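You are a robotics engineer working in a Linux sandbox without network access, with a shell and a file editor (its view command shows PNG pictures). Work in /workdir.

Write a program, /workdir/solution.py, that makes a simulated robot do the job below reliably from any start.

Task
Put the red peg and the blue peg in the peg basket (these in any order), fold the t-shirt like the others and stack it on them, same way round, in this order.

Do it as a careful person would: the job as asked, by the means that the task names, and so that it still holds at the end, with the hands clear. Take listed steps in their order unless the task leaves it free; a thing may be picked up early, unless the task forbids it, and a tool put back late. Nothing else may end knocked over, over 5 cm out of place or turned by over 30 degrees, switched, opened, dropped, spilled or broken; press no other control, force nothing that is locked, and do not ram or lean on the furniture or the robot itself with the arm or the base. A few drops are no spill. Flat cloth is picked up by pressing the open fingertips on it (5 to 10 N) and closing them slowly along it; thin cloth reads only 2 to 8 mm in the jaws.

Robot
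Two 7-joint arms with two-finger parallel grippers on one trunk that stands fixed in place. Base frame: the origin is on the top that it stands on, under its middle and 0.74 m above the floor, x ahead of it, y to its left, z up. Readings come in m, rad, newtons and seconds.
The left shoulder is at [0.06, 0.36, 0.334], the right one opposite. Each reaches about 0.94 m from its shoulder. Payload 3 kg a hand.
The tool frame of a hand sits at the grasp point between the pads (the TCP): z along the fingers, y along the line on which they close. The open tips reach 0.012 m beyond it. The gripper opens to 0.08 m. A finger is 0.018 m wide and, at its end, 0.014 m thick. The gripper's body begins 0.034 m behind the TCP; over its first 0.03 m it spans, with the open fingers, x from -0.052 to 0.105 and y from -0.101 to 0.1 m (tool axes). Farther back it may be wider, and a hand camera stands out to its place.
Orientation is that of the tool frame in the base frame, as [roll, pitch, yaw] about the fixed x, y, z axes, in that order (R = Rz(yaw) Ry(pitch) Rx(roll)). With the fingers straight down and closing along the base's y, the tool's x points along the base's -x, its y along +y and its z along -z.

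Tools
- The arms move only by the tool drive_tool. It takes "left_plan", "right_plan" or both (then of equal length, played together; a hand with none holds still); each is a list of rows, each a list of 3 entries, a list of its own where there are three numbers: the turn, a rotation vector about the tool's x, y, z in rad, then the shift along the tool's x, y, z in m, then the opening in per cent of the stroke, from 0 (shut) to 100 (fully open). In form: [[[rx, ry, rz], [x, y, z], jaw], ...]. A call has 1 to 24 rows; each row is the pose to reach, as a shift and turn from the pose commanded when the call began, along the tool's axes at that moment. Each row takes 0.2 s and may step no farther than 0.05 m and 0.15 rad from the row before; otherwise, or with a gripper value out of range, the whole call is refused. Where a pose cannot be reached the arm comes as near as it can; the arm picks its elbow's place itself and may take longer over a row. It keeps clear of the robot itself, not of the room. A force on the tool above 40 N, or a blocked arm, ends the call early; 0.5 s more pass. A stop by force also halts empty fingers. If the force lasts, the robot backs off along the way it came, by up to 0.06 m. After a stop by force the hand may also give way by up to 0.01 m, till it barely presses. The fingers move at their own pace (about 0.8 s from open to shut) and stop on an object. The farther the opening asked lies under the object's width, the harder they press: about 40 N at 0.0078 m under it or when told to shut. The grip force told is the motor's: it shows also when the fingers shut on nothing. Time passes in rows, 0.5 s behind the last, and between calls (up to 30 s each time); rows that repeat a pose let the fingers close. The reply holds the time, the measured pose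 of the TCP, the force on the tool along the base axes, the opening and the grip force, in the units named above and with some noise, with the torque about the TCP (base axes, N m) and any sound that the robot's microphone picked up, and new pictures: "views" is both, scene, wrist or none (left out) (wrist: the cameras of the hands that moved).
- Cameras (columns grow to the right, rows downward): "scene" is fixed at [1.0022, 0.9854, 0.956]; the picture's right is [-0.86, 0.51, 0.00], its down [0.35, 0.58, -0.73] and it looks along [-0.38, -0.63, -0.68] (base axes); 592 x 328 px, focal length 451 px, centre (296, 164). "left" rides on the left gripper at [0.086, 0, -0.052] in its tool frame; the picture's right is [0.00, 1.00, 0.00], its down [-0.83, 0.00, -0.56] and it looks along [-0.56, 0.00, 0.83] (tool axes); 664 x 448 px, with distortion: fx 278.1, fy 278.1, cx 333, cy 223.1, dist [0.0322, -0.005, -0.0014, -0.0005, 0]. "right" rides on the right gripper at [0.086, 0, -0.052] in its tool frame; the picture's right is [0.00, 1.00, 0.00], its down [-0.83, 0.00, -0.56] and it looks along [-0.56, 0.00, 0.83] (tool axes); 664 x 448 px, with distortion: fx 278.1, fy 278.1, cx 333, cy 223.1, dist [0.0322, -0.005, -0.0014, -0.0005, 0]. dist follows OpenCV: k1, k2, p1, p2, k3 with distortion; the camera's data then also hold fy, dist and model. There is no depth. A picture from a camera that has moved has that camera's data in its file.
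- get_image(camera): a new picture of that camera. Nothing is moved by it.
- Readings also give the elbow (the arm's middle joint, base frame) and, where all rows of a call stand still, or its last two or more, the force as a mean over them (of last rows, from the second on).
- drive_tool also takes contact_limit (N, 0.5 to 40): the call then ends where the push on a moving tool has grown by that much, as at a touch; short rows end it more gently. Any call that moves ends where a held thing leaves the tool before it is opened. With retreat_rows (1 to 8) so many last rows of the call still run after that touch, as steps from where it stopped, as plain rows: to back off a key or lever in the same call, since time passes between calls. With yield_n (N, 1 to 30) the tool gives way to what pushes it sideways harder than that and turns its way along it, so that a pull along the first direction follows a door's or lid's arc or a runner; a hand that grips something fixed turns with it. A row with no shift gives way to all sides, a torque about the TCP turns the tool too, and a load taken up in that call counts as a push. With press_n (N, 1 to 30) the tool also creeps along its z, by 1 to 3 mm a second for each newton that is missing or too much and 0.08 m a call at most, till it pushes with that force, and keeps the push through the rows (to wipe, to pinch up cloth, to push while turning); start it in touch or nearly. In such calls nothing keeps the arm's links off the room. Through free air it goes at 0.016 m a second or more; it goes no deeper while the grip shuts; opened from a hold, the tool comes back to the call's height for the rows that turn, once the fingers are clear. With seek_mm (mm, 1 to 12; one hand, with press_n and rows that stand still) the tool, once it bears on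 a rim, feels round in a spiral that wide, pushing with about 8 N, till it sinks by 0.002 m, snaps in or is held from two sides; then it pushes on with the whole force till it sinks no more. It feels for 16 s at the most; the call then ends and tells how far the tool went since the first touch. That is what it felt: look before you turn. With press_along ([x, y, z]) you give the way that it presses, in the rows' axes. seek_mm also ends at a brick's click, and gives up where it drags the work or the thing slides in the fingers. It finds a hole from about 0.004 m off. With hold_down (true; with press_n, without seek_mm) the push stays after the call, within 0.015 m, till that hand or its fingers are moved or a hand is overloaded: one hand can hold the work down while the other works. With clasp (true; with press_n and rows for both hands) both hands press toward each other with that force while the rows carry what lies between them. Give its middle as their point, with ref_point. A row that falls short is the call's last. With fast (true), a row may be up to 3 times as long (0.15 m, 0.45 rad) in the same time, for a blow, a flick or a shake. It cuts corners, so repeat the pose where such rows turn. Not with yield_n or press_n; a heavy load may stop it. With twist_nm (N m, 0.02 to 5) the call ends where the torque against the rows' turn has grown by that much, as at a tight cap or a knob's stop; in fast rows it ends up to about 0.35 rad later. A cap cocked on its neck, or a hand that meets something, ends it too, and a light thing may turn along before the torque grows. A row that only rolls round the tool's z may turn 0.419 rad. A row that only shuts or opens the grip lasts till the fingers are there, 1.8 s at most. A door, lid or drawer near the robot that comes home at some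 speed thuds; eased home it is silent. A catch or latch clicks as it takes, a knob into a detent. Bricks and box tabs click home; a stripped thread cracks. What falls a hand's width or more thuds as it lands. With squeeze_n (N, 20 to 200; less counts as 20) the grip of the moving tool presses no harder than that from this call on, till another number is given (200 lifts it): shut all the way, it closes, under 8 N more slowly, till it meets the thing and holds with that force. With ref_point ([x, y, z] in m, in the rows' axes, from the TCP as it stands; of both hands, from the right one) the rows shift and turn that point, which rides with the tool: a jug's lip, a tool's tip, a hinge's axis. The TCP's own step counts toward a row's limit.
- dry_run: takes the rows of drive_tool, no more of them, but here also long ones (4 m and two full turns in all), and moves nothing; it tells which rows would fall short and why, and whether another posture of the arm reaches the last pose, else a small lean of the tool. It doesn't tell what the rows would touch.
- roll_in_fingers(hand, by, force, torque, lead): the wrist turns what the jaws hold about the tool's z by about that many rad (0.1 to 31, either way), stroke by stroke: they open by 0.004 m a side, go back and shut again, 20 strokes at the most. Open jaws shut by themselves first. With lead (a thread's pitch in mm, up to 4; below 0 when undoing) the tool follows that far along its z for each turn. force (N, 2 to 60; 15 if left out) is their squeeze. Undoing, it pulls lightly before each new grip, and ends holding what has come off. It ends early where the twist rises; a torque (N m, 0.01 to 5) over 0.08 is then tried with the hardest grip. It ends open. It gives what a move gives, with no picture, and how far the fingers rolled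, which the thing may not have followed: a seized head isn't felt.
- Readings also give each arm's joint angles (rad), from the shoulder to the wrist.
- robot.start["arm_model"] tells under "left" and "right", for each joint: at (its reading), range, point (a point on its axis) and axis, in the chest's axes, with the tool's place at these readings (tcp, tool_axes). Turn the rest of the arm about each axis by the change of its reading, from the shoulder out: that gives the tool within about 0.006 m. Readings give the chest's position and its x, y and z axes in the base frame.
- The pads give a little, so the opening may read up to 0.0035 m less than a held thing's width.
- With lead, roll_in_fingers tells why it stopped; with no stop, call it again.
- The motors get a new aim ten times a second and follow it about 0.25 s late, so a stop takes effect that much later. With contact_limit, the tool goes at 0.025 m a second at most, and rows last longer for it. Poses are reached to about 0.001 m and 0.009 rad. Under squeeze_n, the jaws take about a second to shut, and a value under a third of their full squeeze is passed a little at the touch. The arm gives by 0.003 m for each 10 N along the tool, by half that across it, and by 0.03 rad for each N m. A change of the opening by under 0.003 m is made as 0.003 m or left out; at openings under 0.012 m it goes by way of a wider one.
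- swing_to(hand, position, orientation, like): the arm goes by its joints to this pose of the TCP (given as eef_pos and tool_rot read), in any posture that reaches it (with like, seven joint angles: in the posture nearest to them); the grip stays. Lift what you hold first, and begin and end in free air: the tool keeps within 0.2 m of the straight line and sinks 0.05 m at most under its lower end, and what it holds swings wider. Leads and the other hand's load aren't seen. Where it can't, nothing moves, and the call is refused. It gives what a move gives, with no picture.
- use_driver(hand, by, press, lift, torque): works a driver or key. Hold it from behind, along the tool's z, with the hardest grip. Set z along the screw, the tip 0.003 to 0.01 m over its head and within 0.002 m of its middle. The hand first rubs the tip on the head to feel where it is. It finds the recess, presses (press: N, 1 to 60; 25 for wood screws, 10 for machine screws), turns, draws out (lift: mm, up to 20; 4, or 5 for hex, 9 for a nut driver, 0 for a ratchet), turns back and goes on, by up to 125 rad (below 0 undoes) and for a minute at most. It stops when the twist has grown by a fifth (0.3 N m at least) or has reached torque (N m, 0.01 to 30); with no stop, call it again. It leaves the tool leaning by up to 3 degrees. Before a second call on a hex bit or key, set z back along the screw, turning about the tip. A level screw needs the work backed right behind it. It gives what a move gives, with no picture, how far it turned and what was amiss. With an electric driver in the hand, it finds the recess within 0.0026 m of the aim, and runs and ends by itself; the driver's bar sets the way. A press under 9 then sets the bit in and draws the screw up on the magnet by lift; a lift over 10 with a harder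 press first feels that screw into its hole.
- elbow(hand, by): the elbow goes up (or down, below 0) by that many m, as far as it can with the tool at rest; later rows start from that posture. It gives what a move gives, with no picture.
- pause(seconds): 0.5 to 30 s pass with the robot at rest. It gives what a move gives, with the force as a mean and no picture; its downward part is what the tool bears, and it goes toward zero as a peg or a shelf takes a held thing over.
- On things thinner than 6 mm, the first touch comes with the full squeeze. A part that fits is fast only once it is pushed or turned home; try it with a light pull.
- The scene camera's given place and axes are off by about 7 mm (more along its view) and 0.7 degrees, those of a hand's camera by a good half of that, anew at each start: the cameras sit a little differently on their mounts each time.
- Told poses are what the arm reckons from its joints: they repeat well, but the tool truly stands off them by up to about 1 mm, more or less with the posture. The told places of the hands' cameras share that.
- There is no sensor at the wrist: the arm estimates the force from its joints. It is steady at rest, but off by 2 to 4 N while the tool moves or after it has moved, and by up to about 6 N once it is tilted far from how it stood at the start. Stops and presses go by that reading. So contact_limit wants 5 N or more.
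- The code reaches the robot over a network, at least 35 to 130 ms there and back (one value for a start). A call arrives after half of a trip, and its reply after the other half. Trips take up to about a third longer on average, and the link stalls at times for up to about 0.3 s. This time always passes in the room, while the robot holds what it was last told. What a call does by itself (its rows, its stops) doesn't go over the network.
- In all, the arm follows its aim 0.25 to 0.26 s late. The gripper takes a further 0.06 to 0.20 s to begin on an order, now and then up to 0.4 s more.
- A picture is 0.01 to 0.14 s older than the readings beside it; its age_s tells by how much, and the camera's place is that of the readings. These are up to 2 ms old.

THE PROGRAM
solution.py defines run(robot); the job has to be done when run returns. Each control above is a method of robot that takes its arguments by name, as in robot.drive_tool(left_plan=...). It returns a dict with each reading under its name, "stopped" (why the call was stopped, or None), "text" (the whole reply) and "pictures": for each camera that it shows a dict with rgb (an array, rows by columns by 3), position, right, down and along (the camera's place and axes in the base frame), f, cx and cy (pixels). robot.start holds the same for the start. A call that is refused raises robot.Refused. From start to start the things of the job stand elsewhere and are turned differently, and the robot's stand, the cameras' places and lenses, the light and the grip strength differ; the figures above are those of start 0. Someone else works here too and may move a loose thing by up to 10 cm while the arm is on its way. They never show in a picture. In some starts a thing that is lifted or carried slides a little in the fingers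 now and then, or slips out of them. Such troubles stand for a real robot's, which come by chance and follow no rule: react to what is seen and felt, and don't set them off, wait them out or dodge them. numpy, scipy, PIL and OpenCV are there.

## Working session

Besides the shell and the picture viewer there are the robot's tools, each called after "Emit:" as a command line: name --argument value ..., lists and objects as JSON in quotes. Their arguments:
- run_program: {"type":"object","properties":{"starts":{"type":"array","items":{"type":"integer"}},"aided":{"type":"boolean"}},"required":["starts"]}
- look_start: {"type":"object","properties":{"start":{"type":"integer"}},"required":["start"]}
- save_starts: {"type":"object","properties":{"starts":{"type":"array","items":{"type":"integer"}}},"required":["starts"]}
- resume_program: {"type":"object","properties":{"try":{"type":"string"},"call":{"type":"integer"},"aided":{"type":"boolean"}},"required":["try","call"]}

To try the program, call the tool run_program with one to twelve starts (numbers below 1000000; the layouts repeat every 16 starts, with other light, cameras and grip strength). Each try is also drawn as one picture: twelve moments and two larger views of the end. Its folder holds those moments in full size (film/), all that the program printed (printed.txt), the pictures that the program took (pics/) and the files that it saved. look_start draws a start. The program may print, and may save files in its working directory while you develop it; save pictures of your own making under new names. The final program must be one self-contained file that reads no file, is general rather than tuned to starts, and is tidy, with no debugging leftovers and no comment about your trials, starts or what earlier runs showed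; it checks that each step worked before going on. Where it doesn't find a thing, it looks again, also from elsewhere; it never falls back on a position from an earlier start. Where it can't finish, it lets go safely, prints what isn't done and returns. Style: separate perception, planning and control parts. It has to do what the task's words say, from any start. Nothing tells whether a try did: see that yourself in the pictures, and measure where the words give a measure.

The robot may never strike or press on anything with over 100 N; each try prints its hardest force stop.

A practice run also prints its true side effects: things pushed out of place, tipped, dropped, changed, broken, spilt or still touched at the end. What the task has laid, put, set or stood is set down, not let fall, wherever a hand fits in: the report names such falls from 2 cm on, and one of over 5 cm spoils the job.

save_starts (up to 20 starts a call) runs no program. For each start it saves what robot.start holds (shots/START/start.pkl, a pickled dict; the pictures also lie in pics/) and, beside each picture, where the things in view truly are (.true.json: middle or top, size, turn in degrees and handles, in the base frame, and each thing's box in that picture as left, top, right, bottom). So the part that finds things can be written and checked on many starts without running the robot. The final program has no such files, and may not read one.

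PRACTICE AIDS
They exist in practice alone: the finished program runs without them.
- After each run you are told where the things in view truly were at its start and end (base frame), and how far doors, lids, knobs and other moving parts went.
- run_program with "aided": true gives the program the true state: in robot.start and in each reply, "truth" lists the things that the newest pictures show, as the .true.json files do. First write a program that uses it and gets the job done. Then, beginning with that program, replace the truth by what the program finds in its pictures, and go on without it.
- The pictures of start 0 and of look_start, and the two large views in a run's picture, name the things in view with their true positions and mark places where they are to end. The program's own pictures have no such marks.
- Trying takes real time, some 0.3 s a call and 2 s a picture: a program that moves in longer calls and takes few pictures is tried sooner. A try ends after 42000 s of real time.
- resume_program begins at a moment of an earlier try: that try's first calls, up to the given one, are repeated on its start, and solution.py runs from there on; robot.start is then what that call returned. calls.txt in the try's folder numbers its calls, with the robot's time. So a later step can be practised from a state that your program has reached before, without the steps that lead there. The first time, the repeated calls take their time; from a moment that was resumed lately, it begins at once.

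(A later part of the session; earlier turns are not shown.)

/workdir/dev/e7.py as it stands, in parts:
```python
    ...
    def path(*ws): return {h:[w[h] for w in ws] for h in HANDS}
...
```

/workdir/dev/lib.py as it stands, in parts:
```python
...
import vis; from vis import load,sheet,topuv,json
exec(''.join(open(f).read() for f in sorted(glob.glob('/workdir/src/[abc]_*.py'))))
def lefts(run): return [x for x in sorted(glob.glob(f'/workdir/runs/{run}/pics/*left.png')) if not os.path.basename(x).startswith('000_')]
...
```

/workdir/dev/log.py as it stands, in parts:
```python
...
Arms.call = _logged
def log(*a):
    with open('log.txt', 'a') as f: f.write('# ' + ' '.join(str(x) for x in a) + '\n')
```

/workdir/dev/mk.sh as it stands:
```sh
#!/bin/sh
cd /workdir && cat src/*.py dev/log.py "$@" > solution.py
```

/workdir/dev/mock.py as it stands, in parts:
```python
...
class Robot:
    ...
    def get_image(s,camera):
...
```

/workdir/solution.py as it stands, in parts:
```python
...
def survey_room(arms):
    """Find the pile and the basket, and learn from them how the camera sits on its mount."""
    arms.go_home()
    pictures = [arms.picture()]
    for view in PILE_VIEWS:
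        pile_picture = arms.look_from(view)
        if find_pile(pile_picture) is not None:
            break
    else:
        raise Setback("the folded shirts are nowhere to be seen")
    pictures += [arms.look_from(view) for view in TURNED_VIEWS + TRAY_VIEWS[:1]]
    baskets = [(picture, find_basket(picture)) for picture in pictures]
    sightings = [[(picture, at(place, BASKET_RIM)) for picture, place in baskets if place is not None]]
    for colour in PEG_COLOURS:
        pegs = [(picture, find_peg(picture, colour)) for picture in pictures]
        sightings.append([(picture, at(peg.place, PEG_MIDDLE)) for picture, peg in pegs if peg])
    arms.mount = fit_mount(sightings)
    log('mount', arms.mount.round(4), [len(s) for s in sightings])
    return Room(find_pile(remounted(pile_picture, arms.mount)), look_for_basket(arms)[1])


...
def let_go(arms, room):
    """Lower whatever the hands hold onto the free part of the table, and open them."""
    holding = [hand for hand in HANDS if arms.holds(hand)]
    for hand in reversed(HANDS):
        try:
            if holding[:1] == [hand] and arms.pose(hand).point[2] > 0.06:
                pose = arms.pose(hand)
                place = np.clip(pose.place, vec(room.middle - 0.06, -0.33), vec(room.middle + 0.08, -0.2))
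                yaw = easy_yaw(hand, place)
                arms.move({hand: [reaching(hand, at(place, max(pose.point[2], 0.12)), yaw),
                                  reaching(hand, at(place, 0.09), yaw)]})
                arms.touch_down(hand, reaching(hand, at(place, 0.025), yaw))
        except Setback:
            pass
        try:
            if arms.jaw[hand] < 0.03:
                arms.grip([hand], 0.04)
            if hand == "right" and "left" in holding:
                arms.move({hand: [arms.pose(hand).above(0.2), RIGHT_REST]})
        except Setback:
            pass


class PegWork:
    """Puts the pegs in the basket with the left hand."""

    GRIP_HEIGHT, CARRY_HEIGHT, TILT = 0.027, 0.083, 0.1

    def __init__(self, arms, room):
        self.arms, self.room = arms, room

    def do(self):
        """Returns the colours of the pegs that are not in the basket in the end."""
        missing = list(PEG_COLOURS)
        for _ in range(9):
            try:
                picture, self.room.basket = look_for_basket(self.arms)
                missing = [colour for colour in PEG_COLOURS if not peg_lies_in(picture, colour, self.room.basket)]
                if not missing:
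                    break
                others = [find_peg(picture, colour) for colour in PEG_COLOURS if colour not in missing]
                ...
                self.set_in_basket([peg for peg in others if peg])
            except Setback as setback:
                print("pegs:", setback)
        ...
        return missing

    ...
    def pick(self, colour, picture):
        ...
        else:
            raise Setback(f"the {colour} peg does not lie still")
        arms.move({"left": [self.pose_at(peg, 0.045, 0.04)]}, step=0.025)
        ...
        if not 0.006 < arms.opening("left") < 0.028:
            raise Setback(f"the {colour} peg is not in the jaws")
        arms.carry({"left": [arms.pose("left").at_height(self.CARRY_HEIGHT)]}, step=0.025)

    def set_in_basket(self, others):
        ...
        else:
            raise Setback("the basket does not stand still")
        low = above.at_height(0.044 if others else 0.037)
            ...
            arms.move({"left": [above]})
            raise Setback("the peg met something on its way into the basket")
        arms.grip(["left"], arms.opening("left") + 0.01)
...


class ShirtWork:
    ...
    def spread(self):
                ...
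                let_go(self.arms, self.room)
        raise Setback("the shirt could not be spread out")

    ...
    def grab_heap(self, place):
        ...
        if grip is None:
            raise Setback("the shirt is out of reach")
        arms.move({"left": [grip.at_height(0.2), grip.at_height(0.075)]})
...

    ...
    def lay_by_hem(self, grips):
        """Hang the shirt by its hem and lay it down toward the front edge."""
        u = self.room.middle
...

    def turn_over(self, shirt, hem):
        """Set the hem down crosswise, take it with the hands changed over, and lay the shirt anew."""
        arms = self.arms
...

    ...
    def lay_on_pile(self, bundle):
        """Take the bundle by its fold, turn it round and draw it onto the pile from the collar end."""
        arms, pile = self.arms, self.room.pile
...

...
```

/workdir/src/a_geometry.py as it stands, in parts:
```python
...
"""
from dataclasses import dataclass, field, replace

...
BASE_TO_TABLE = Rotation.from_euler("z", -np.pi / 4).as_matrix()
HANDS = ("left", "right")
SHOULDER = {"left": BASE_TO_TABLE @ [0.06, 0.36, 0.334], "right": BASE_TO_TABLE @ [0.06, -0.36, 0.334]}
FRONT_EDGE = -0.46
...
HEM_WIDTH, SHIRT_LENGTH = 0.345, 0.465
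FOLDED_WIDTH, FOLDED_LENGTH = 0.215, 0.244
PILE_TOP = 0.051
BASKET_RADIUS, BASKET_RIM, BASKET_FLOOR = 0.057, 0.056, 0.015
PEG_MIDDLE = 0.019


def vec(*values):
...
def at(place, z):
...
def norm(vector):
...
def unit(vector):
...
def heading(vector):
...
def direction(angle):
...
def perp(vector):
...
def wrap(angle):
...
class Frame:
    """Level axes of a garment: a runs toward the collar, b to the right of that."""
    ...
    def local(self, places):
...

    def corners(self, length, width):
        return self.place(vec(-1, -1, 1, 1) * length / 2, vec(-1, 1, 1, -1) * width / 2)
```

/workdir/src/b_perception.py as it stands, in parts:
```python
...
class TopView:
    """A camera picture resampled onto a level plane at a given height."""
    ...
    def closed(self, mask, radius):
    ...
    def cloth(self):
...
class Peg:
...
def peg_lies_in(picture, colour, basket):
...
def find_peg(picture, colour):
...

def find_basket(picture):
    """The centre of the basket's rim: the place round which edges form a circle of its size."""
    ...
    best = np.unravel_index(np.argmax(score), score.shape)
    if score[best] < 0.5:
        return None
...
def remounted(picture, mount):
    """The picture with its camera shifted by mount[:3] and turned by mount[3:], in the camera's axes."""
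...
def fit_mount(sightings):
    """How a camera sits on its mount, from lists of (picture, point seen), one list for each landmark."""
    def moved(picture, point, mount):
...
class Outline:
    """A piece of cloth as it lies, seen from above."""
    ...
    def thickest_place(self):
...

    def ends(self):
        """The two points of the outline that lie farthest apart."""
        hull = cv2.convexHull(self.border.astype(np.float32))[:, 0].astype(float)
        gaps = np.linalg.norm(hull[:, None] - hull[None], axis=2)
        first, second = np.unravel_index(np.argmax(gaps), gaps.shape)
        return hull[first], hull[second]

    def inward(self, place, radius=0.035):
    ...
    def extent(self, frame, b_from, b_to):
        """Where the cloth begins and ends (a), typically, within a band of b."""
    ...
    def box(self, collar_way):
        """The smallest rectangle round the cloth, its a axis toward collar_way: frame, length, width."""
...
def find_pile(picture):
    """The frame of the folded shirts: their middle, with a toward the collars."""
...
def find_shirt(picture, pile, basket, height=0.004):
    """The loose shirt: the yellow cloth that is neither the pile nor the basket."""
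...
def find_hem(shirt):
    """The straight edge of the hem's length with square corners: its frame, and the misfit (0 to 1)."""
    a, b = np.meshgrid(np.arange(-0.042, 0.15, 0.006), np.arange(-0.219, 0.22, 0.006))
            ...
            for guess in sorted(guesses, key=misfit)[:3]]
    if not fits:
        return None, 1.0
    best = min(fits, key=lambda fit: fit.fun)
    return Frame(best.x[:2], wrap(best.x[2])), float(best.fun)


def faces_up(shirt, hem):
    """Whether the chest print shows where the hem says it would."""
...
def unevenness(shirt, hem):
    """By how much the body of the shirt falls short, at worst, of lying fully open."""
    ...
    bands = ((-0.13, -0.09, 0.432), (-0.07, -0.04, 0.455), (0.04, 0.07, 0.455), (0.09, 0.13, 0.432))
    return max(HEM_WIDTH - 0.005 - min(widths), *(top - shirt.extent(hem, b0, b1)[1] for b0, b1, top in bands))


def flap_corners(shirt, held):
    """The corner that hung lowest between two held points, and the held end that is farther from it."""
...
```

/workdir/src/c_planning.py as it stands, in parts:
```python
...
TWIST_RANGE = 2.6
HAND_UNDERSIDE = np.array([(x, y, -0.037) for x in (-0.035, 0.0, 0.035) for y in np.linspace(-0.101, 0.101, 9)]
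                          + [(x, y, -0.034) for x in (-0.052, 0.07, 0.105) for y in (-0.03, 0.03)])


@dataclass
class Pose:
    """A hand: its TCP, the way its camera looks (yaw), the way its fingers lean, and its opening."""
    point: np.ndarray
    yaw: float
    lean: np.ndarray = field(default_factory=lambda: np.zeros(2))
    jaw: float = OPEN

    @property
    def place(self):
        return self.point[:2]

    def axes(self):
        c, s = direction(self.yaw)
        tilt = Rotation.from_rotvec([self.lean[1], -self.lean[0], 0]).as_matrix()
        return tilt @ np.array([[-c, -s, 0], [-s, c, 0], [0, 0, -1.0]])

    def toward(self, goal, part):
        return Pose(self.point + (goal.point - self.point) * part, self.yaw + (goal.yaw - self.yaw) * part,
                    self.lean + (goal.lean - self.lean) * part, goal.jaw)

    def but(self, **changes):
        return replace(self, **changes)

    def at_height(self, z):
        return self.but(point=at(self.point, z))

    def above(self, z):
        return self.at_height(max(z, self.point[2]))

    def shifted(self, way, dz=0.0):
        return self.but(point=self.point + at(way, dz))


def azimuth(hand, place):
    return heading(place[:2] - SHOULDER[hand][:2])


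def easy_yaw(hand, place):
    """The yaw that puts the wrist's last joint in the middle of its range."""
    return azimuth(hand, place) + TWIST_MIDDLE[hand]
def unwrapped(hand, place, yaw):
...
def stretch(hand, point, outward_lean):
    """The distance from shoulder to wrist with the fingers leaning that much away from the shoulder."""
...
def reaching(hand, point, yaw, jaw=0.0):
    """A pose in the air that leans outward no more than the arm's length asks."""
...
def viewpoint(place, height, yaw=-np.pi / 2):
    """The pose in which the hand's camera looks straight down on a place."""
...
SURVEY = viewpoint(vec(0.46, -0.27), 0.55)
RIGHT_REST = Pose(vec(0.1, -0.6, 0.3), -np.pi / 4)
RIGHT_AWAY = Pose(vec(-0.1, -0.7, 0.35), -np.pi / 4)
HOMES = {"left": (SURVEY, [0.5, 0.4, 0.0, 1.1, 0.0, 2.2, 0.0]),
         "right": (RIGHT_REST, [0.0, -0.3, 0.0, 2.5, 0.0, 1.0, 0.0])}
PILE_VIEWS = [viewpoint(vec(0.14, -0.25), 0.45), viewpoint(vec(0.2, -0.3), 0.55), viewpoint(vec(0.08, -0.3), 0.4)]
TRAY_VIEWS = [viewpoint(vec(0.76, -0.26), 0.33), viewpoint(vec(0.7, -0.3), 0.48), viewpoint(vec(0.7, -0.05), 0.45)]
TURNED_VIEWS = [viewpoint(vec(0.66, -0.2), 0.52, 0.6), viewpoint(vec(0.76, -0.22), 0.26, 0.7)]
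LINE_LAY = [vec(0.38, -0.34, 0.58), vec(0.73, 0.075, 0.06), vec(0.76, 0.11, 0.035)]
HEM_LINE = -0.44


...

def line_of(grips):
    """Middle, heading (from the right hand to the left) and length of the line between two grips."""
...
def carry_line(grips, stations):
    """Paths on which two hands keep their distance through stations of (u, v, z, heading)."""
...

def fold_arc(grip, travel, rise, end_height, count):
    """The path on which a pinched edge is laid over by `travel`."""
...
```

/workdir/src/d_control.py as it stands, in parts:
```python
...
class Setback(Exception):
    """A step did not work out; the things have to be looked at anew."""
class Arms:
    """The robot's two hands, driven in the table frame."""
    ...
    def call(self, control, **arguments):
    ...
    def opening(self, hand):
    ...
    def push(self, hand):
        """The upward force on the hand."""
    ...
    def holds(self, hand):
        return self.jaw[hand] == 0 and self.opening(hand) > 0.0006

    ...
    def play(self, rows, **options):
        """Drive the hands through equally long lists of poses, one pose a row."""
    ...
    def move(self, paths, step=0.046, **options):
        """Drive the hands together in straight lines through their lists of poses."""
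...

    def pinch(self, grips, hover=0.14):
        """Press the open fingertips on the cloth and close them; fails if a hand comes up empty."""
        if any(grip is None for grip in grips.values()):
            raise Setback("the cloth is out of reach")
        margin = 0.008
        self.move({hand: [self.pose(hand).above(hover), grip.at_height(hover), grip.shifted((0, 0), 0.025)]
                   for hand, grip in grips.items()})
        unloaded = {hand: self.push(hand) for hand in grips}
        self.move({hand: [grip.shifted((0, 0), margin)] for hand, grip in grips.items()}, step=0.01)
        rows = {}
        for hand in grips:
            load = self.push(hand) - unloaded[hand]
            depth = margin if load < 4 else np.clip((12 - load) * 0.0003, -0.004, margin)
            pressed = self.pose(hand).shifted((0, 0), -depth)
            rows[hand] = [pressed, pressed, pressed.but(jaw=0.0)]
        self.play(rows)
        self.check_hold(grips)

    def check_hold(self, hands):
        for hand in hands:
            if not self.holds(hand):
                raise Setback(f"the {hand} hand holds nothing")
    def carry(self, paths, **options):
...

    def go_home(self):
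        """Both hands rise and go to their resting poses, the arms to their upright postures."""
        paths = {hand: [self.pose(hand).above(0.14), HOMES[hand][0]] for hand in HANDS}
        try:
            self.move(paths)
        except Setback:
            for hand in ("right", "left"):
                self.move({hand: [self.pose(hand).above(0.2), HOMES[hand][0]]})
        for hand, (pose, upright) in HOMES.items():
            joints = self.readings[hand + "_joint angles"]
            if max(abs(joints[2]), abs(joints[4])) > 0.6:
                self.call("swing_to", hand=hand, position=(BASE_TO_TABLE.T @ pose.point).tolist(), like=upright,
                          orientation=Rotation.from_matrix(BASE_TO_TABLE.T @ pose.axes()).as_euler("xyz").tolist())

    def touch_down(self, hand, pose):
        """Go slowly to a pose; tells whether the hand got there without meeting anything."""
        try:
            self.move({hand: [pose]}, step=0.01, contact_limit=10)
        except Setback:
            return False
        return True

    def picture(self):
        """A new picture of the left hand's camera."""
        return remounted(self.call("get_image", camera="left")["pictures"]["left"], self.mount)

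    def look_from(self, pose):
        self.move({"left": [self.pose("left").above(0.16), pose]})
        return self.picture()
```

```bash
cd /workdir; cp -r src src_v012; python - <<'E'
import re
def sub(path, old, new, count=1):
    s=open(path).read(); assert old in s, (path, old[:60]); open(path,'w').write(s.replace(old,new,count))
A,B,C,D='src/a_geometry.py','src/b_perception.py','src/c_planning.py','src/d_control.py'
sub(A,'PILE_TOP = 0.051\n','PILE_TOP = 0.051\nBOARD_WIDTH, BOARD_LENGTH = 0.25, 0.3\nPRINT_FROM_COLLAR = 0.188\n')
sub(A,'''    def corners(self, length, width):''','''    def encloses(self, places, length, width):
        a, b = self.local(places)
        return (np.abs(a) < length / 2) & (np.abs(b) < width / 2)

    def corners(self, length, width):''')
sub(B,'def find_basket(picture):','def find_basket(picture, least_score=0.5):')
sub(B,'if score[best] < 0.5:','if score[best] < least_score:')
sub(B,'''    def ends(self):
        """The two points of the outline that lie farthest apart."""
        hull = cv2.convexHull(self.border.astype(np.float32))[:, 0].astype(float)
        gaps = np.linalg.norm(hull[:, None] - hull[None], axis=2)
        first, second = np.unravel_index(np.argmax(gaps), gaps.shape)
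        return hull[first], hull[second]
''','''    def tip_pairs(self):
        """Pairs of the outline's outermost corners, those that lie farthest apart first."""
        hull = cv2.convexHull(self.border.astype(np.float32))
        tips = cv2.approxPolyDP(hull, 0.008, True)[:, 0].astype(float)
        return sorted(itertools.combinations(tips, 2), key=lambda pair: -norm(pair[0] - pair[1]))

    def length(self):
        return norm(np.subtract(*self.tip_pairs()[0]))
''')
sub(A,'from dataclasses import','import itertools\nfrom dataclasses import')
sub(B,'''    """The straight edge of the hem's length with square corners: its frame, and the misfit (0 to 1)."""''','''    """The frame of the hem, if the outline has a straight edge of its length with square corners."""''')
sub(B,'''    if not fits:
        return None, 1.0
    best = min(fits, key=lambda fit: fit.fun)
    return Frame(best.x[:2], wrap(best.x[2])), float(best.fun)
''','''    best = min(fits, key=lambda fit: fit.fun, default=None)
    log('misfit', best and round(best.fun, 3), 'area', round(shirt.area, 3), 'length', round(shirt.length(), 3), shirt.print_place)  #DEV
    if best is None or shirt.area < 0.085 or best.fun > 0.125:
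        return None
    return Frame(best.x[:2], wrap(best.x[2]))
''')
sub(B,'''    return max(HEM_WIDTH - 0.005 - min(widths), *(top - shirt.extent(hem, b0, b1)[1] for b0, b1, top in bands))
''','''    sleeves = np.abs(shirt.sides(hem, 0.31, 0.36))
    return max(HEM_WIDTH - 0.005 - min(widths), (0.205 - sleeves.min()) / 2,
               *(top - shirt.extent(hem, b0, b1)[1] for b0, b1, top in bands))
''')
s=open(B).read()
s=s.rstrip('\n')+'''


def side_edges(shirt, hem):
    """The cloth's near and far edge (b) at the hem, at the waist and at the sleeves."""
    return np.array([shirt.sides(hem, *band) for band in ((0.02, 0.08), (0.17, 0.25), (0.31, 0.38))])


def stacking_errors(picture, pile):
    """By how much the top shirt is off the pile's middle (a, b), and by how much cloth sticks out."""
    view = TopView(picture, PILE_TOP + 0.012, box=(-0.25, 0.45, -0.54, 0.04))
    blobs = view.blobs(view.closed(view.cloth(), 0.006), 0.025)
    stack = Outline(view, blobs[0]) if blobs else None
    if stack is None or stack.print_place is None:
        return None
    a, b = pile.local(stack.border)
    overhang = max(np.abs(a).max() - FOLDED_LENGTH / 2, np.abs(b).max() - FOLDED_WIDTH / 2)
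    return vec(*pile.local(stack.print_place)) - vec(FOLDED_LENGTH / 2 - PRINT_FROM_COLLAR, 0), overhang


'''
open(B,'w').write(s)

# ---- planning
s=open(C).read()
i,j=s.index('@dataclass\nclass Room'),s.index('def line_of')
s=s[:i]+'''@dataclass
class Room:
    """What stands on the table and is to be kept clear of."""
    pile: Frame
    basket: np.ndarray

    @property
    def middle(self):
        """The u at which the shirt is spread, between the pile and the basket."""
        pile_end = self.pile.corners(FOLDED_LENGTH, FOLDED_WIDTH)[:, 0].max()
        return float(np.clip(pile_end + 0.23, 0.45, 0.47))

    def clearance(self, pose):
        """How far the hand stays above the pile, the basket and the robot's own feet."""
        points = pose.point + hand_underside(pose.jaw) @ pose.axes().T
        places = points[:, :2]
        tops = np.where(self.pile.encloses(places, FOLDED_LENGTH + 0.024, FOLDED_WIDTH + 0.024), PILE_TOP, -1.0)
        tops[np.linalg.norm(places - self.basket, axis=1) < BASKET_RADIUS + 0.012] = BASKET_RIM
        tops[np.linalg.norm(places, axis=1) < 0.075] = 1.0
        tops[np.linalg.norm(places - SHOULDER["left"][:2], axis=1) < 0.13] = 1.0
        return float((points[:, 2] - tops).min())

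    def on_board(self, pose):
        tips = pose.place + np.outer([-1, 1], perp(direction(pose.yaw))) * (pose.jaw / 2 + 0.014)
        return self.pile.encloses(tips, BOARD_LENGTH + 0.02, BOARD_WIDTH + 0.02).any()

    def pinch_pose(self, hand, place, closing, jaw, yaw_near=None, freedom=np.pi / 2):
        """A pose with both fingertips on the table, closing as nearly along `closing` as reach and room allow."""
        if not within_workspace(hand, place):
            return None
        easy = easy_yaw(hand, place)
        yaw_near = easy if yaw_near is None else yaw_near
        twist_range = TWIST_RANGE if norm(place - SHOULDER[hand][:2]) > 0.4 else 1.7
        outward = direction(azimuth(hand, place))
        options = []
        for turn, side in itertools.product(np.linspace(-freedom, freedom, 9), (-np.pi / 2, np.pi / 2)):
            yaw = unwrapped(hand, place, heading(closing) + side + turn)
            if abs(yaw - easy) < twist_range:
                cost = 2 * abs(turn) + 0.3 * abs(yaw - yaw_near) + 1.5 * self.on_board(Pose(at(place, 0), yaw, jaw=jaw))
                options += [(cost + 2 * abs(tilt) + 4 * abs(roll), yaw, tilt, roll)
                            for tilt in np.linspace(-0.6, 0.6, 25) for roll in (0.0, -0.06, 0.06, -0.12, 0.12)]
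        for _, yaw, tilt, roll in sorted(options):
            pose = Pose(at(place, 0.0125 * np.cos(tilt) + 0.007 * abs(np.sin(tilt)) + 0.01 * abs(roll)), yaw,
                        tilt * direction(yaw) + roll * perp(direction(yaw)), jaw)
            if stretch(hand, pose.point, pose.lean @ outward) < 0.705 and self.clearance(pose) > 0.003:
                return pose
        return None

    def tip_grip(self, hand, shirt, tip, bite, turn=0.0):
        """A pinch at a corner of the outline, for a hand that is to turn by `turn` afterwards."""
        inward = shirt.inward(tip)
        place = np.maximum(tip + bite * inward, vec(-1, FRONT_EDGE + 0.012))
        return self.pinch_pose(hand, place, perp(inward), 0.055, easy_yaw(hand, place) - turn / 2)

    def tip_grips(self, shirt, tips, bite):
        return share_out(tips, lambda hand, tip, turn: self.tip_grip(hand, shirt, tip, bite, turn))

    def corner_grip(self, hand, place, closing, turn):
        return self.pinch_pose(hand, place, closing, 0.045, azimuth(hand, place) + 0.3 - turn / 2, 0.8)

    def hem_grips(self, shirt, hem):
        sides = shirt.sides(hem, 0.015, 0.04) + vec(0.014, -0.014)
        corners = [hem.place(shirt.extent(hem, b - 0.008, b + 0.008)[0] + 0.008, b) for b in sides]
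        return share_out(corners, lambda hand, place, turn: self.corner_grip(hand, place, hem.along, turn))


def share_out(places, grip_at):
    """Grips of the two hands at two places, shared so that the arms get there; None if they cannot."""
    for left, right in sorted(itertools.permutations(places), key=lambda pair: (pair[1] - pair[0]) @ vec(1, 0.6)):
        angle = heading(left - right)
        if -1.05 < angle < 2.0:
            grips = {"left": grip_at("left", left, -angle), "right": grip_at("right", right, -angle)}
            if all(grips.values()):
                return grips
    return None


'''+s[j:]
s=s.replace('''HAND_UNDERSIDE = np.array([(x, y, -0.037) for x in (-0.035, 0.0, 0.035) for y in np.linspace(-0.101, 0.101, 9)]
                          + [(x, y, -0.034) for x in (-0.052, 0.07, 0.105) for y in (-0.03, 0.03)])
''','''HAND_BODY = np.array([(x, y, -0.036) for x in (-0.035, 0.0, 0.035) for y in np.linspace(-0.101, 0.101, 9)]
                     + [(x, y, -0.034) for x in (-0.052, 0.07, 0.105) for y in (-0.03, 0.03)])
FINGER_BACK = np.array([(x, y, z) for x in (-0.01, 0.01) for y, z in ((0.014, 0.012), (0.03, -0.008), (0.048, -0.024))])
''')
s=s.replace('''def azimuth(hand, place):''','''def hand_underside(jaw):
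    """Points of the hand that may meet something first, in the tool's axes."""
    finger = FINGER_BACK + [0, jaw / 2, 0]
    return np.vstack([HAND_BODY, finger, finger * [1, -1, 1]])


def within_workspace(hand, place):
    """Whether the arm works at this place with its elbow up and clear of the mast at the origin."""
    shoulder = SHOULDER[hand][:2]
    way, radius = unit(place - shoulder), norm(place - shoulder)
    nearest = shoulder + np.clip(-shoulder @ way, 0, radius) * way
    return radius > 0.31 and norm(nearest) > 0.125 and way @ shoulder < 0.8 * norm(shoulder)


def azimuth(hand, place):''')
s=s.replace('''LINE_LAY = [vec(0.38, -0.34, 0.58), vec(0.73, 0.075, 0.06), vec(0.76, 0.11, 0.035)]
HEM_LINE = -0.44
''','''LONG_LAY = [vec(0.38, -0.34, 0.58), vec(0.7, 0.035, 0.06), vec(0.73, 0.07, 0.035)]
SHORT_LAY = [vec(0.4, -0.31, 0.46), vec(0.6, -0.085, 0.07), vec(0.63, -0.05, 0.035)]
HEM_LINE = -0.445
''')
s=s.replace('''def fold_arc(''','''def side_fold(room, shirt, hem, side, hands):
    """Grips at the cuff (left hand) and the hem's corner (right hand), and how far each is laid over."""
    out = side * hem.across
    a, b = hem.local(shirt.border)
    cuff = shirt.border[np.argmax(np.where((a > 0.26) & (a < 0.4), side * b - 0.4 * np.abs(a - 0.325), -1))]
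    corner = hem.place(0.024, shirt.sides(hem, 0.012, 0.035)[(side + 1) // 2])
    grips, travels = {}, {}
    for hand, edge, line in (("left", cuff, 0.105), ("right", corner, 0.101)):
        if hand in hands:
            grip = room.pinch_pose(hand, edge - 0.004 * out, out, 0.028, freedom=0.5)
            if grip is None or norm(grip.lean) > 0.3:
                grip = room.pinch_pose(hand, edge - 0.01 * out, hem.along, 0.03, freedom=0.8)
            if grip is None:
                return None, None
            bite = grip.jaw / 2 * abs(perp(direction(grip.yaw)) @ out) + 0.009 * abs(direction(grip.yaw) @ out)
            grips[hand] = grip
            travels[hand] = -out * (2 * ((grip.place - hem.origin) @ out - line) - bite - 0.015)
            log('side', side, hand, np.round(hem.local(edge), 3), round(grip.yaw, 2), grip.lean.round(2), travels[hand].round(3))  #DEV
    return grips, travels


def half_fold(room, strip, frame):
    """Grips at both corners of the strip's hem, and how far they are laid over to end under the collar."""
    sides = strip.sides(frame, 0.015, 0.05)
    sideways = (strip.sides(frame, 0.33, 0.41).mean() - sides.mean()) * frame.across
    collar = strip.extent(frame, -0.07, 0.07)[1]
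    reach = max(np.ptp(sides) / 2 - 0.022, 0.075)
    grips, travels = {}, {}
    for hand, b, yaw in (("right", sides.mean() - reach, 0.0), ("left", sides.mean() + reach, -np.pi)):
        a = strip.extent(frame, b - 0.008, b + 0.008)[0] + 0.006
        grips[hand] = room.pinch_pose(hand, frame.place(a, b), frame.along, 0.04, yaw, 0.2)
        travels[hand] = (collar - 0.06 - a) * frame.along + sideways
    return grips, travels


def fold_arc(''')
open(C,'w').write(s)

# ---- control
s=open(D).read()
i,j=s.index('    def pinch(self'),s.index('    def check_hold')
s=s[:i]+'''    def pinch(self, grips, hover=0.14):
        """Press the open fingertips on the cloth and close them; fails if a hand comes up empty."""
        if not grips or not all(grips.values()):
            raise Setback("the cloth is out of reach")
        self.move({hand: [self.pose(hand).above(hover), grip.at_height(hover), grip.shifted((0, 0), 0.03)]
                   for hand, grip in grips.items()})
        unloaded = {hand: self.push(hand) for hand in grips}
        for margin in (0.012, 0.005, 0.0):
            sinking = {hand: [grip.shifted((0, 0), margin)] for hand, grip in grips.items()
                       if self.push(hand) - unloaded[hand] < 6}
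            if sinking:
                self.move(sinking, step=0.007)
        for _ in range(2):
            try:
                self.grip(grips, 0.0)
                break
            except Setback:
                continue
        self.check_hold(grips)

'''+s[j:]
s=s.replace('return self.jaw[hand] == 0 and self.opening(hand) > 0.0006','return self.jaw[hand] == 0 and 0.0006 < self.opening(hand) < 0.035')
i,j=s.index('    def go_home'),s.index('    def touch_down')
s=s[:i]+'''    def go_home(self):
        """Both hands rise and go to their resting poses, the arms to their upright postures."""
        try:
            self.move({hand: [self.pose(hand).above(0.14), HOMES[hand][0]] for hand in HANDS})
        except Setback:
            for hand in reversed(HANDS):
                self.free(hand)
        for hand in HANDS:
            joints = self.readings[hand + "_joint angles"]
            if max(abs(joints[2]), abs(joints[4])) > 0.6:
                self.swing_home(hand)

    def free(self, hand):
        """Bring home a hand that could not get there in a straight line beside the other."""
        pose = self.pose(hand)
        radius = norm(pose.place - SHOULDER[hand][:2])
        roomy = pose.shifted((np.clip(radius, 0.4, 0.7) - radius) * direction(azimuth(hand, pose.place)))
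        try:
            self.move({hand: [roomy.above(0.2), HOMES[hand][0]]})
        except Setback:
            self.swing_home(hand)

    def swing_home(self, hand):
        pose, upright = HOMES[hand]
        self.call("swing_to", hand=hand, position=(BASE_TO_TABLE.T @ pose.point).tolist(), like=upright,
                  orientation=Rotation.from_matrix(BASE_TO_TABLE.T @ pose.axes()).as_euler("xyz").tolist())

'''+s[j:]
open(D,'w').write(s)
E
cat > src/e_job.py <<'E'
# ======================================================================================
# The job
# ======================================================================================

PEG_COLOURS = ("red", "blue")


def survey_room(arms):
    """Find the pile and the basket, and learn from them how the camera sits on its mount."""
    arms.go_home()
    pictures = [arms.picture()]
    pile_picture = look_for_pile(arms)[0]
    pictures += [arms.look_from(view) for view in TURNED_VIEWS + TRAY_VIEWS[:1]]
    baskets = [(picture, find_basket(picture)) for picture in pictures]
    sightings = [[(picture, at(place, BASKET_RIM)) for picture, place in baskets if place is not None]]
    for colour in PEG_COLOURS:
        pegs = [(picture, find_peg(picture, colour)) for picture in pictures]
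        sightings.append([(picture, at(peg.place, PEG_MIDDLE)) for picture, peg in pegs if peg])
    arms.mount = fit_mount(sightings)
    log('mount', arms.mount.round(4).tolist(), [len(s) for s in sightings])  #DEV
    return Room(find_pile(remounted(pile_picture, arms.mount)) or look_for_pile(arms)[1], look_for_basket(arms)[1])


def look_for(arms, name, find, views):
    """The first picture from these views that shows a thing, and what was found in it."""
    for view in views:
        picture = arms.look_from(view.but(jaw=0.0) if arms.holds("left") else view)
        found = find(picture)
        if found is not None:
            return picture, found
    raise Setback(f"the {name} is nowhere to be seen")


def look_for_pile(arms):
    return look_for(arms, "pile", find_pile, PILE_VIEWS)


def look_for_basket(arms):
    return look_for(arms, "basket", find_basket, TRAY_VIEWS)


def let_go(arms, room):
    """Lower whatever the hands hold onto the free part of the table, and open them."""
    holding = [hand for hand in HANDS if arms.holds(hand)]
    for hand in reversed(HANDS):
        with contextlib.suppress(Setback):
            pose = arms.pose(hand)
            if holding[:1] == [hand] and pose.point[2] > 0.06:
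                place = np.clip(pose.place, vec(room.middle - 0.04, -0.3), vec(room.middle + 0.08, -0.18))
                yaw = easy_yaw(hand, place)
                arms.move({hand: [pose.above(0.14), reaching(hand, at(place, max(pose.point[2], 0.14)), yaw),
                                  reaching(hand, at(place, 0.09), yaw)]})
                arms.touch_down(hand, reaching(hand, at(place, 0.025), yaw))
        with contextlib.suppress(Setback):
            if arms.jaw[hand] < 0.03:
                arms.grip([hand], 0.04)
            if hand == "right" and "left" in holding:
                arms.move({hand: [arms.pose(hand).above(0.2), RIGHT_REST]})


def recover(arms, room, setback):
    print("setback:", str(setback)[:120])
    log('setback', setback)  #DEV
    let_go(arms, room)


def look_at_shirt(arms, room):
    """The shirt's outline, seen with the hands out of the way; notes on the way what has been moved."""
    arms.go_home()
    picture = arms.picture()
    basket, pile = find_basket(picture), find_pile(picture)
    if basket is not None:
        room.basket = basket
    if pile is not None and norm(pile.origin - room.pile.origin) > 0.03:
        room.pile = pile
    shirt = find_shirt(picture, room.pile, room.basket)
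    return shirt or look_for(arms, "shirt", lambda seen: find_shirt(seen, room.pile, room.basket), SHIRT_VIEWS)[1]


class PegWork:
    """Puts the pegs in the basket with the left hand."""

    GRIP_HEIGHT, CARRY_HEIGHT, TILT = 0.027, 0.083, 0.1

    def __init__(self, arms, room):
        self.arms, self.room = arms, room

    def do(self):
        """Returns the colours of the pegs that are not in the basket in the end."""
        missing = list(PEG_COLOURS)
        for _ in range(9):
            try:
                picture, self.room.basket = look_for_basket(self.arms)
                missing = [colour for colour in PEG_COLOURS if not peg_lies_in(picture, colour, self.room.basket)]
                if not missing:
                    break
                others = [find_peg(picture, colour) for colour in PEG_COLOURS if colour not in missing]
                self.pick(missing[0], picture)
                self.set_in_basket([peg for peg in others if peg])
            except Setback as setback:
                recover(self.arms, self.room, setback)
        return missing

    def pose_at(self, peg, z, jaw):
        yaw = min((unwrapped("left", peg.place, peg.axis + turn) for turn in (0, np.pi)),
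                  key=lambda y: abs(y - easy_yaw("left", peg.place)))
        return Pose(at(peg.place, z), yaw, -self.TILT * direction(yaw), jaw)

    def pick(self, colour, picture):
        arms = self.arms
        peg = find_peg(picture, colour)
        for _ in range(3):
            peg = peg or look_for(arms, colour + " peg", lambda seen: find_peg(seen, colour), TRAY_VIEWS)[1]
            hover = self.pose_at(peg, 0.1, 0.045)
            arms.move({"left": [hover]})
            peg = find_peg(arms.picture(), colour)
            if peg and norm(peg.place - hover.place) < 0.012:
                break
        else:
            raise Setback(f"the {colour} peg does not lie still")
        arms.move({"left": [self.pose_at(peg, 0.045, 0.04)]}, step=0.025)
        arms.touch_down("left", self.pose_at(peg, 0.012, 0.04))
        grip = self.pose_at(peg, min(arms.pose("left").point[2] + 0.005, self.GRIP_HEIGHT), 0.04)
        arms.play({"left": [grip, grip, grip.but(jaw=0.0)]})
        if not 0.006 < arms.opening("left") < 0.028:
            raise Setback(f"the {colour} peg is not in the jaws")
        arms.carry({"left": [arms.pose("left").at_height(self.CARRY_HEIGHT)]}, step=0.025)

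    def set_in_basket(self, others):
        arms, room = self.arms, self.room
        axis = others[0].axis if others else arms.pose("left").yaw
        side = perp(direction(axis))
        if others and (others[0].place - room.basket) @ side > 0:
            side = -side
        for _ in range(3):
            above = self.pose_at(Peg(room.basket + 0.012 * side, axis), self.CARRY_HEIGHT, 0.0)
            arms.carry({"left": [above]}, step=0.035)
            seen = find_basket(arms.picture(), least_score=0.25)
            if seen is not None and norm(seen - room.basket) < 0.007:
                break
            aim, room.basket = room.basket, look_for_basket(arms)[1]
            if norm(room.basket - aim) < 0.005:
                arms.carry({"left": [above]})
                break
        else:
            raise Setback("the basket does not stand still")
        low = above.at_height(0.044 if others else 0.037)
        if not arms.touch_down("left", low) and arms.pose("left").point[2] > 0.056:
            arms.move({"left": [above]})
            raise Setback("the peg met something on its way into the basket")
        arms.grip(["left"], arms.opening("left") + 0.01)
        arms.move({"left": [arms.pose("left").at_height(0.12)]}, step=0.025)


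class Spreading:
    """Gets the shirt to lie flat on its face, with the hem along the table's front edge.

    Hung from any point and drawn out, a shirt ends in a hem corner or a sleeve. Hung from that, it
    ends in the corner diagonally opposite. Held by this diagonal its lowest flap is the other
    sleeve, held by both sleeves it shows a clean hem, and held by the hem it falls open.
    """

    def __init__(self, arms, room):
        self.arms, self.room = arms, room
        self.last_lay, self.held = None, None
        self.lines = self.hem_lays = self.misses = 0

    def do(self):
        """Returns the flat shirt's outline and the frame of its hem."""
        for _ in range(24):
            try:
                shirt = look_at_shirt(self.arms, self.room)
                log('look', self.last_lay, self.lines, self.hem_lays, self.misses)  #DEV
                hem = find_hem(shirt)
                if hem and self.lies_ready(shirt, hem):
                    return shirt, hem
                self.lay_anew(shirt, hem)
                self.misses = 0
            except Setback as setback:
                self.misses += 1
                recover(self.arms, self.room, setback)
        raise Setback("the shirt could not be spread out")

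    def lies_ready(self, shirt, hem):
        placed = norm(hem.origin - vec(self.room.middle, HEM_LINE)) < 0.035 and abs(hem.angle - np.pi / 2) < 0.12
        log('placed', placed, hem, 'uneven', round(unevenness(shirt, hem), 3))  #DEV
        return placed and not faces_up(shirt, hem) and unevenness(shirt, hem) < 0.008 + 0.004 * self.hem_lays

    def lay_anew(self, shirt, hem):
        """Make the most advanced of the lays that the shirt's state and the arms' reach allow."""
        room, bite = self.room, 0.018 + 0.008 * min(self.misses, 2)
        if self.misses < 2:
            grips = hem and self.hem_lays < 5 and room.hem_grips(shirt, hem)
            if grips:
                return self.turn_over(grips) if faces_up(shirt, hem) else self.lay_by_hem(grips)
            grips = self.last_lay == "diagonal" and room.tip_grips(shirt, flap_corners(shirt, self.held), bite)
            if grips:
                return self.lay_by_tips(grips, "sleeves")
            if self.last_lay not in (None, "heap") and self.hem_lays < 5:
                for tips in shirt.tip_pairs():
                    grips = norm(np.subtract(*tips)) > 0.48 - 0.012 * self.lines and room.tip_grips(shirt, tips, bite)
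                    if grips:
                        return self.lay_by_tips(grips, "diagonal")
        ends = [tip for pair in shirt.tip_pairs() for tip in sorted(pair, key=sum, reverse=self.misses % 4 > 1)]
        grip = next(filter(None, (room.tip_grip("left", shirt, tip, bite) for tip in ends)), None)
        if grip is None or self.misses % 5 == 4 or (self.last_lay is None and shirt.length() < 0.32):
            return self.lay_heap(shirt)
        self.take({"left": grip})
        self.draw_out(LONG_LAY, "line")
        self.lines, self.hem_lays = self.lines + 1, 0

    def take(self, grips):
        self.arms.pinch(grips)
        self.last_lay = None

    def lay_heap(self, shirt):
        arms = self.arms
        grip = self.room.pinch_pose("left", shirt.thickest_place(), vec(1, 0), 0.06)
        if grip is None:
            raise Setback("the shirt is out of reach")
        arms.move({"left": [grip.at_height(0.2), grip.at_height(0.075)]})
        arms.grip(["left"], 0.0)
        if arms.opening("left") < 0.002:
            arms.grip(["left"], grip.jaw)
            arms.touch_down("left", grip)
            arms.grip(["left"], 0.0)
        arms.check_hold(["left"])
        self.draw_out(SHORT_LAY, "heap")

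    def draw_out(self, points, name):
        """Let the shirt hang from the left hand and lay it in a line, its lowest corner at the end."""
        arms = self.arms
        arms.carry({"left": [arms.pose("left").at_height(0.25)] + [reaching("left", point, -1.2) for point in points]})
        arms.grip(["left"], 0.06)
        self.last_lay = name

    def lay_by_tips(self, grips, name):
        """Hang the shirt between both hands and lay it down toward the robot."""
        self.take(grips)
        (u0, v0), angle, span = line_of(grips)
        u = max(self.room.middle, 0.23 + span / 2)
        paths = carry_line(grips, [(u0, v0, 0.25, angle), (u, -0.3, 0.44, 0), (u, -0.37, 0.42, 0), (u, -0.37, 0.35, 0),
                                   (u, -0.06, 0.07, 0), (u, -0.03, 0.03, 0)])
        self.arms.carry(paths)
        self.arms.grip(HANDS, 0.05)
        self.last_lay, self.held = name, [path[-1].place for path in paths.values()]

    def hang_by_hem(self, grips, stations):
        self.take(grips)
        self.hem_lays += 1
        (u0, v0), angle, _ = line_of(grips)
        u = self.room.middle
        paths = carry_line(grips, [((u + u0) / 2, (v0 - 0.1) / 2, 0.3, angle), (u, -0.12, 0.49, angle * 0.75), *stations])
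        self.arms.carry(paths)
        self.arms.grip(HANDS, 0.03)
        self.last_lay = "hem"
        return {hand: path[-1].place for hand, path in paths.items()}

    def lay_by_hem(self, grips):
        """Hang the shirt by its hem and lay it down toward the front edge."""
        u = self.room.middle
        self.hang_by_hem(grips, [(u, -0.02, 0.5, 0), (u, 0.0, 0.46, 0), (u, -0.35, 0.09, 0), (u, HEM_LINE + 0.022, 0.025, 0)])

    def turn_over(self, grips):
        """Set the hem down crosswise, take it with the hands changed over, and lay the shirt anew."""
        arms, cross = self.arms, -np.pi / 4
        corners = self.hang_by_hem(grips, [(0.52, -0.16, 0.32, cross / 2), (0.53, -0.18, 0.14, cross),
                                           (0.45, -0.27, 0.022, cross)])
        arms.move({hand: [arms.pose(hand).above(0.15), Pose(point, easy_yaw(hand, point))]
                   for hand, point in (("left", vec(0.52, -0.14, 0.2)), ("right", vec(0.32, -0.4, 0.2)))})
        swapped = {hand: self.room.corner_grip(hand, corners[other], vec(1, 1), -(cross + np.pi))
                   for hand, other in zip(HANDS, reversed(HANDS))}
        self.lay_by_hem(swapped)


class Folding:
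    """Folds the flat shirt: both sides in, then the hem up to the collar."""

    def __init__(self, arms, room):
        self.arms, self.room = arms, room

    def do(self, shirt, hem):
        """Returns the outline of the folded bundle."""
        for side in (1, -1):
            shirt = self.fold_side(shirt, hem, side)
        return self.fold_in_half(shirt, hem)

    def lay_over(self, grips, travels, rise, height):
        count = int(max(map(norm, travels.values())) / 0.035) + 3
        self.arms.carry({hand: fold_arc(grip, travels[hand], rise, height, count) for hand, grip in grips.items()})
        self.arms.grip(grips, 0.016)

    def fold_side(self, shirt, hem, side):
        """Fold in the far (+1) or the near (-1) side; what springs back or slips is folded again."""
        for _ in range(4):
            edges = side * side_edges(shirt, hem)[:, (side + 1) // 2]
            log('edges', side_edges(shirt, hem).round(3).tolist())  #DEV
            hands = [hand for hand, edge in (("right", edges[0]), ("left", edges[2])) if edge > 0.135]
            if not hands:
                break
            try:
                grips, travels = side_fold(self.room, shirt, hem, side, hands)
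                self.arms.pinch(grips)
                self.lay_over(grips, travels, 0.6, 0.023)
            except Setback as setback:
                recover(self.arms, self.room, setback)
            shirt = look_at_shirt(self.arms, self.room)
        edges = side * side_edges(shirt, hem)[:, (side + 1) // 2]
        if edges.max() > 0.135 or edges.min() < 0.07:
            raise Setback("a side is not folded where it should be")
        return shirt

    def fold_in_half(self, strip, hem):
        """Draw the strip a little toward the front edge and lay its hem over toward the collar."""
        arms = self.arms
        grips, travels = half_fold(self.room, strip, hem)
        arms.pinch(grips)
        drawn = {hand: reaching(hand, at(grip.place - 0.07 * hem.along, 0.02), grip.yaw) for hand, grip in grips.items()}
        arms.carry({hand: [pose] for hand, pose in drawn.items()}, step=0.025)
        self.lay_over({hand: pose.but(lean=np.zeros(2)) for hand, pose in drawn.items()}, travels, 0.72, 0.034)
        bundle = look_at_shirt(arms, self.room)
        _, length, width = bundle.box(hem.along)
        log('bundle', bundle.box(hem.along), round(bundle.area / length / width, 3))  #DEV
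        if abs(length - FOLDED_LENGTH) > 0.04 or abs(width - FOLDED_WIDTH) > 0.04:
            raise Setback("the bundle is not of the others' size")
        return bundle


class Stacking:
    """Lays the folded shirt on the pile."""

    def __init__(self, arms, room):
        self.arms, self.room = arms, room

    def do(self, bundle):
        """Take the bundle by its fold, turn it round and draw it onto the pile from the collar end."""
        arms, room = self.arms, self.room
        pile = room.pile = look_for_pile(arms)[1]
        frame = bundle.box(vec(0, 1))[0]
        fold = bundle.extent(frame, -0.03, 0.03)[0]
        middle = bundle.sides(frame, fold + 0.02, fold + 0.08).mean()
        grip = room.pinch_pose("left", frame.place(fold + 0.006, middle), frame.along, 0.045, 0.0, 0.2)
        arms.move({"left": [SURVEY], "right": [RIGHT_AWAY]})
        arms.pinch({"left": grip})
        grip = grip.but(jaw=0.0)
        over = Pose(at(pile.place(0.135, 0), 0.34), grip.yaw + pile.angle - frame.angle - np.pi, 0.45 * pile.along, 0.0)
        arms.carry({"left": [grip.shifted(0.07 * frame.along, 0.16), grip.shifted(0.16 * frame.along, 0.32), over]})
        arms.robot.get_image(camera='scene')  #DEV
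        arms.carry({"left": [over.at_height(0.29), over.but(point=at(pile.place(-0.07, 0), 0.11)),
                             over.but(point=at(pile.place(-0.112, 0), 0.075))]}, step=0.03)
        arms.grip(["left"], 0.03)
        arms.move({"left": [arms.pose("left").shifted(-0.03 * pile.along, 0.01)]})
        errors = stacking_errors(arms.look_from(viewpoint(pile.origin + vec(0.02, 0), 0.42)), pile)
        log('stacked', errors)  #DEV
        arms.look_from(Pose(at(pile.origin + vec(0.2, -0.03), 0.16), -np.pi, 0.2 * direction(np.pi)))  #DEV


def fold_and_stack(arms, room):
    for _ in range(1):
        try:
            shirt, hem = Spreading(arms, room).do()
            log('flat')  #DEV
            Stacking(arms, room).do(Folding(arms, room).do(shirt, hem))
            return True
        except Setback as setback:
            recover(arms, room, setback)
    return False


def run(robot):
    arms = Arms(robot)
    try:
        room = survey_room(arms)
    except Setback as setback:
        print("Nothing is done:", setback)
        return
    log(room)  #DEV
    missing = PegWork(arms, room).do()
    stacked = fold_and_stack(arms, room)
    with contextlib.suppress(Setback):
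        arms.go_home()
    for colour in missing:
        print(f"Not done: the {colour} peg is not in the basket.")
    if not stacked:
        print("Not done: the t-shirt does not lie neatly folded on the pile.")
E
sed -i 's/^import itertools/import contextlib\nimport itertools/' src/a_geometry.py
sed -i 's/^LONG_LAY = /SHIRT_VIEWS = [viewpoint(vec(0.5, -0.12), 0.6), viewpoint(vec(0.3, -0.3), 0.58)]\nLONG_LAY = /' src/c_planning.py
sed -i "s/^def log(\*a):/def log(*a):/; s/f.write('# ' + /f.write(f'# {_count[0]} ' + /" dev/log.py
sed -i "s/^exec(''.join/def log(*a): pass\nexec(''.join/" dev/lib.py
cat dev/mock.py; sh dev/mk.sh; time python dev/mock.py | tail -20
```

```text
import sys,os,pickle,glob,traceback; sys.path.insert(0,'/workdir/dev')
import numpy as np
from vis import load
from scipy.spatial.transform import Rotation as Ro
os.makedirs('/tmp/mock',exist_ok=True); os.chdir('/tmp/mock')
if os.path.exists('log.txt'): os.remove('log.txt')
def lefts(run): return [load(x) for x in sorted(glob.glob(f'/workdir/runs/{run}/pics/*left.png')) if not os.path.basename(x).startswith('000_')]
class Robot:
    class Refused(Exception): pass
    def __init__(s):
        s.start=pickle.load(open('/workdir/shots/1/start.pkl','rb')); s.st={k:v for k,v in s.start.items() if k!='pictures'}; s.seq=[]; s.width=0.003
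    def rep(s,**k): return dict(s.st,stopped=None,text='',**k)
    def drive_tool(s,left_plan=None,right_plan=None,**k):
        for h,plan in (('left',left_plan),('right',right_plan)):
            if plan is None: continue
            assert 1<=len(plan)<=24
            pr,pp=Ro.identity(),np.zeros(3)
            for r,p,j in plan:
                assert 0<=j<=100
                if np.linalg.norm(np.array(p)-pp)>0.05 or (pr.inv()*Ro.from_rotvec(r)).magnitude()>0.15: print('ROW TOO LONG',h); raise s.Refused('row')
                pr,pp=Ro.from_rotvec(r),np.array(p)
            R=Ro.from_euler('xyz',s.st[h+'_tool_rot']); s.st[h+'_eef_pos']=(np.array(s.st[h+'_eef_pos'])+R.apply(pp)).tolist(); s.st[h+'_tool_rot']=(R*pr).as_euler('xyz').tolist()
            s.st[h+'_opening']=max(j*0.0008,s.width)
        s.st['time_s']+=0.5+0.2*len(plan or left_plan); return s.rep()
    def swing_to(s,**k): return s.rep()
    def pause(s,**k): return s.rep()
    def get_image(s,camera):
        if camera!='left': return s.rep()
        p=s.seq.pop(0) if len(s.seq)>1 else s.seq[0]
        return s.rep(pictures={'left':{k:(np.array(v) if isinstance(v,list) else v) for k,v in p.items()}})
exec(open('/workdir/solution.py').read())
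r=Robot(); a=lefts('008_start17'); f=lefts('009_start1')
r.seq=[a[0],a[1],a[0],a[2]]; arms=Arms(r); room=survey_room(arms); print(room)
if 'V' in globals(): V.update(VARIANTS[0])
r.width=0.015; print(PegWork(arms,room).do()); r.width=0.003; t=r.st['time_s']
r.seq=[a[0],lefts('005_start6')[-1],f[3],f[4],lefts('007_start10')[0],f[0],f[1],f[2],f[3],f[4],f[5]]
ShirtWork(arms,room).do(); print(r.st['time_s']-t)
os.system('grep "^#" log.txt | tail -32 | cut -c1-220')
Room(pile=Frame(origin=array([ 0.10288223, -0.27240184]), angle=np.float64(1.798068430272414)), basket=array([ 0.76503368, -0.18438498]))
['red', 'blue']Traceback (most recent call last):
  File "/workdir/dev/mock.py", line 37, in <module>
    ShirtWork(arms,room).do(); print(r.st['time_s']-t)
    ^^^^^^^^^
NameError: name 'ShirtWork' is not defined

real	0m3.384s
user	0m2.586s
sys	0m0.836s
```

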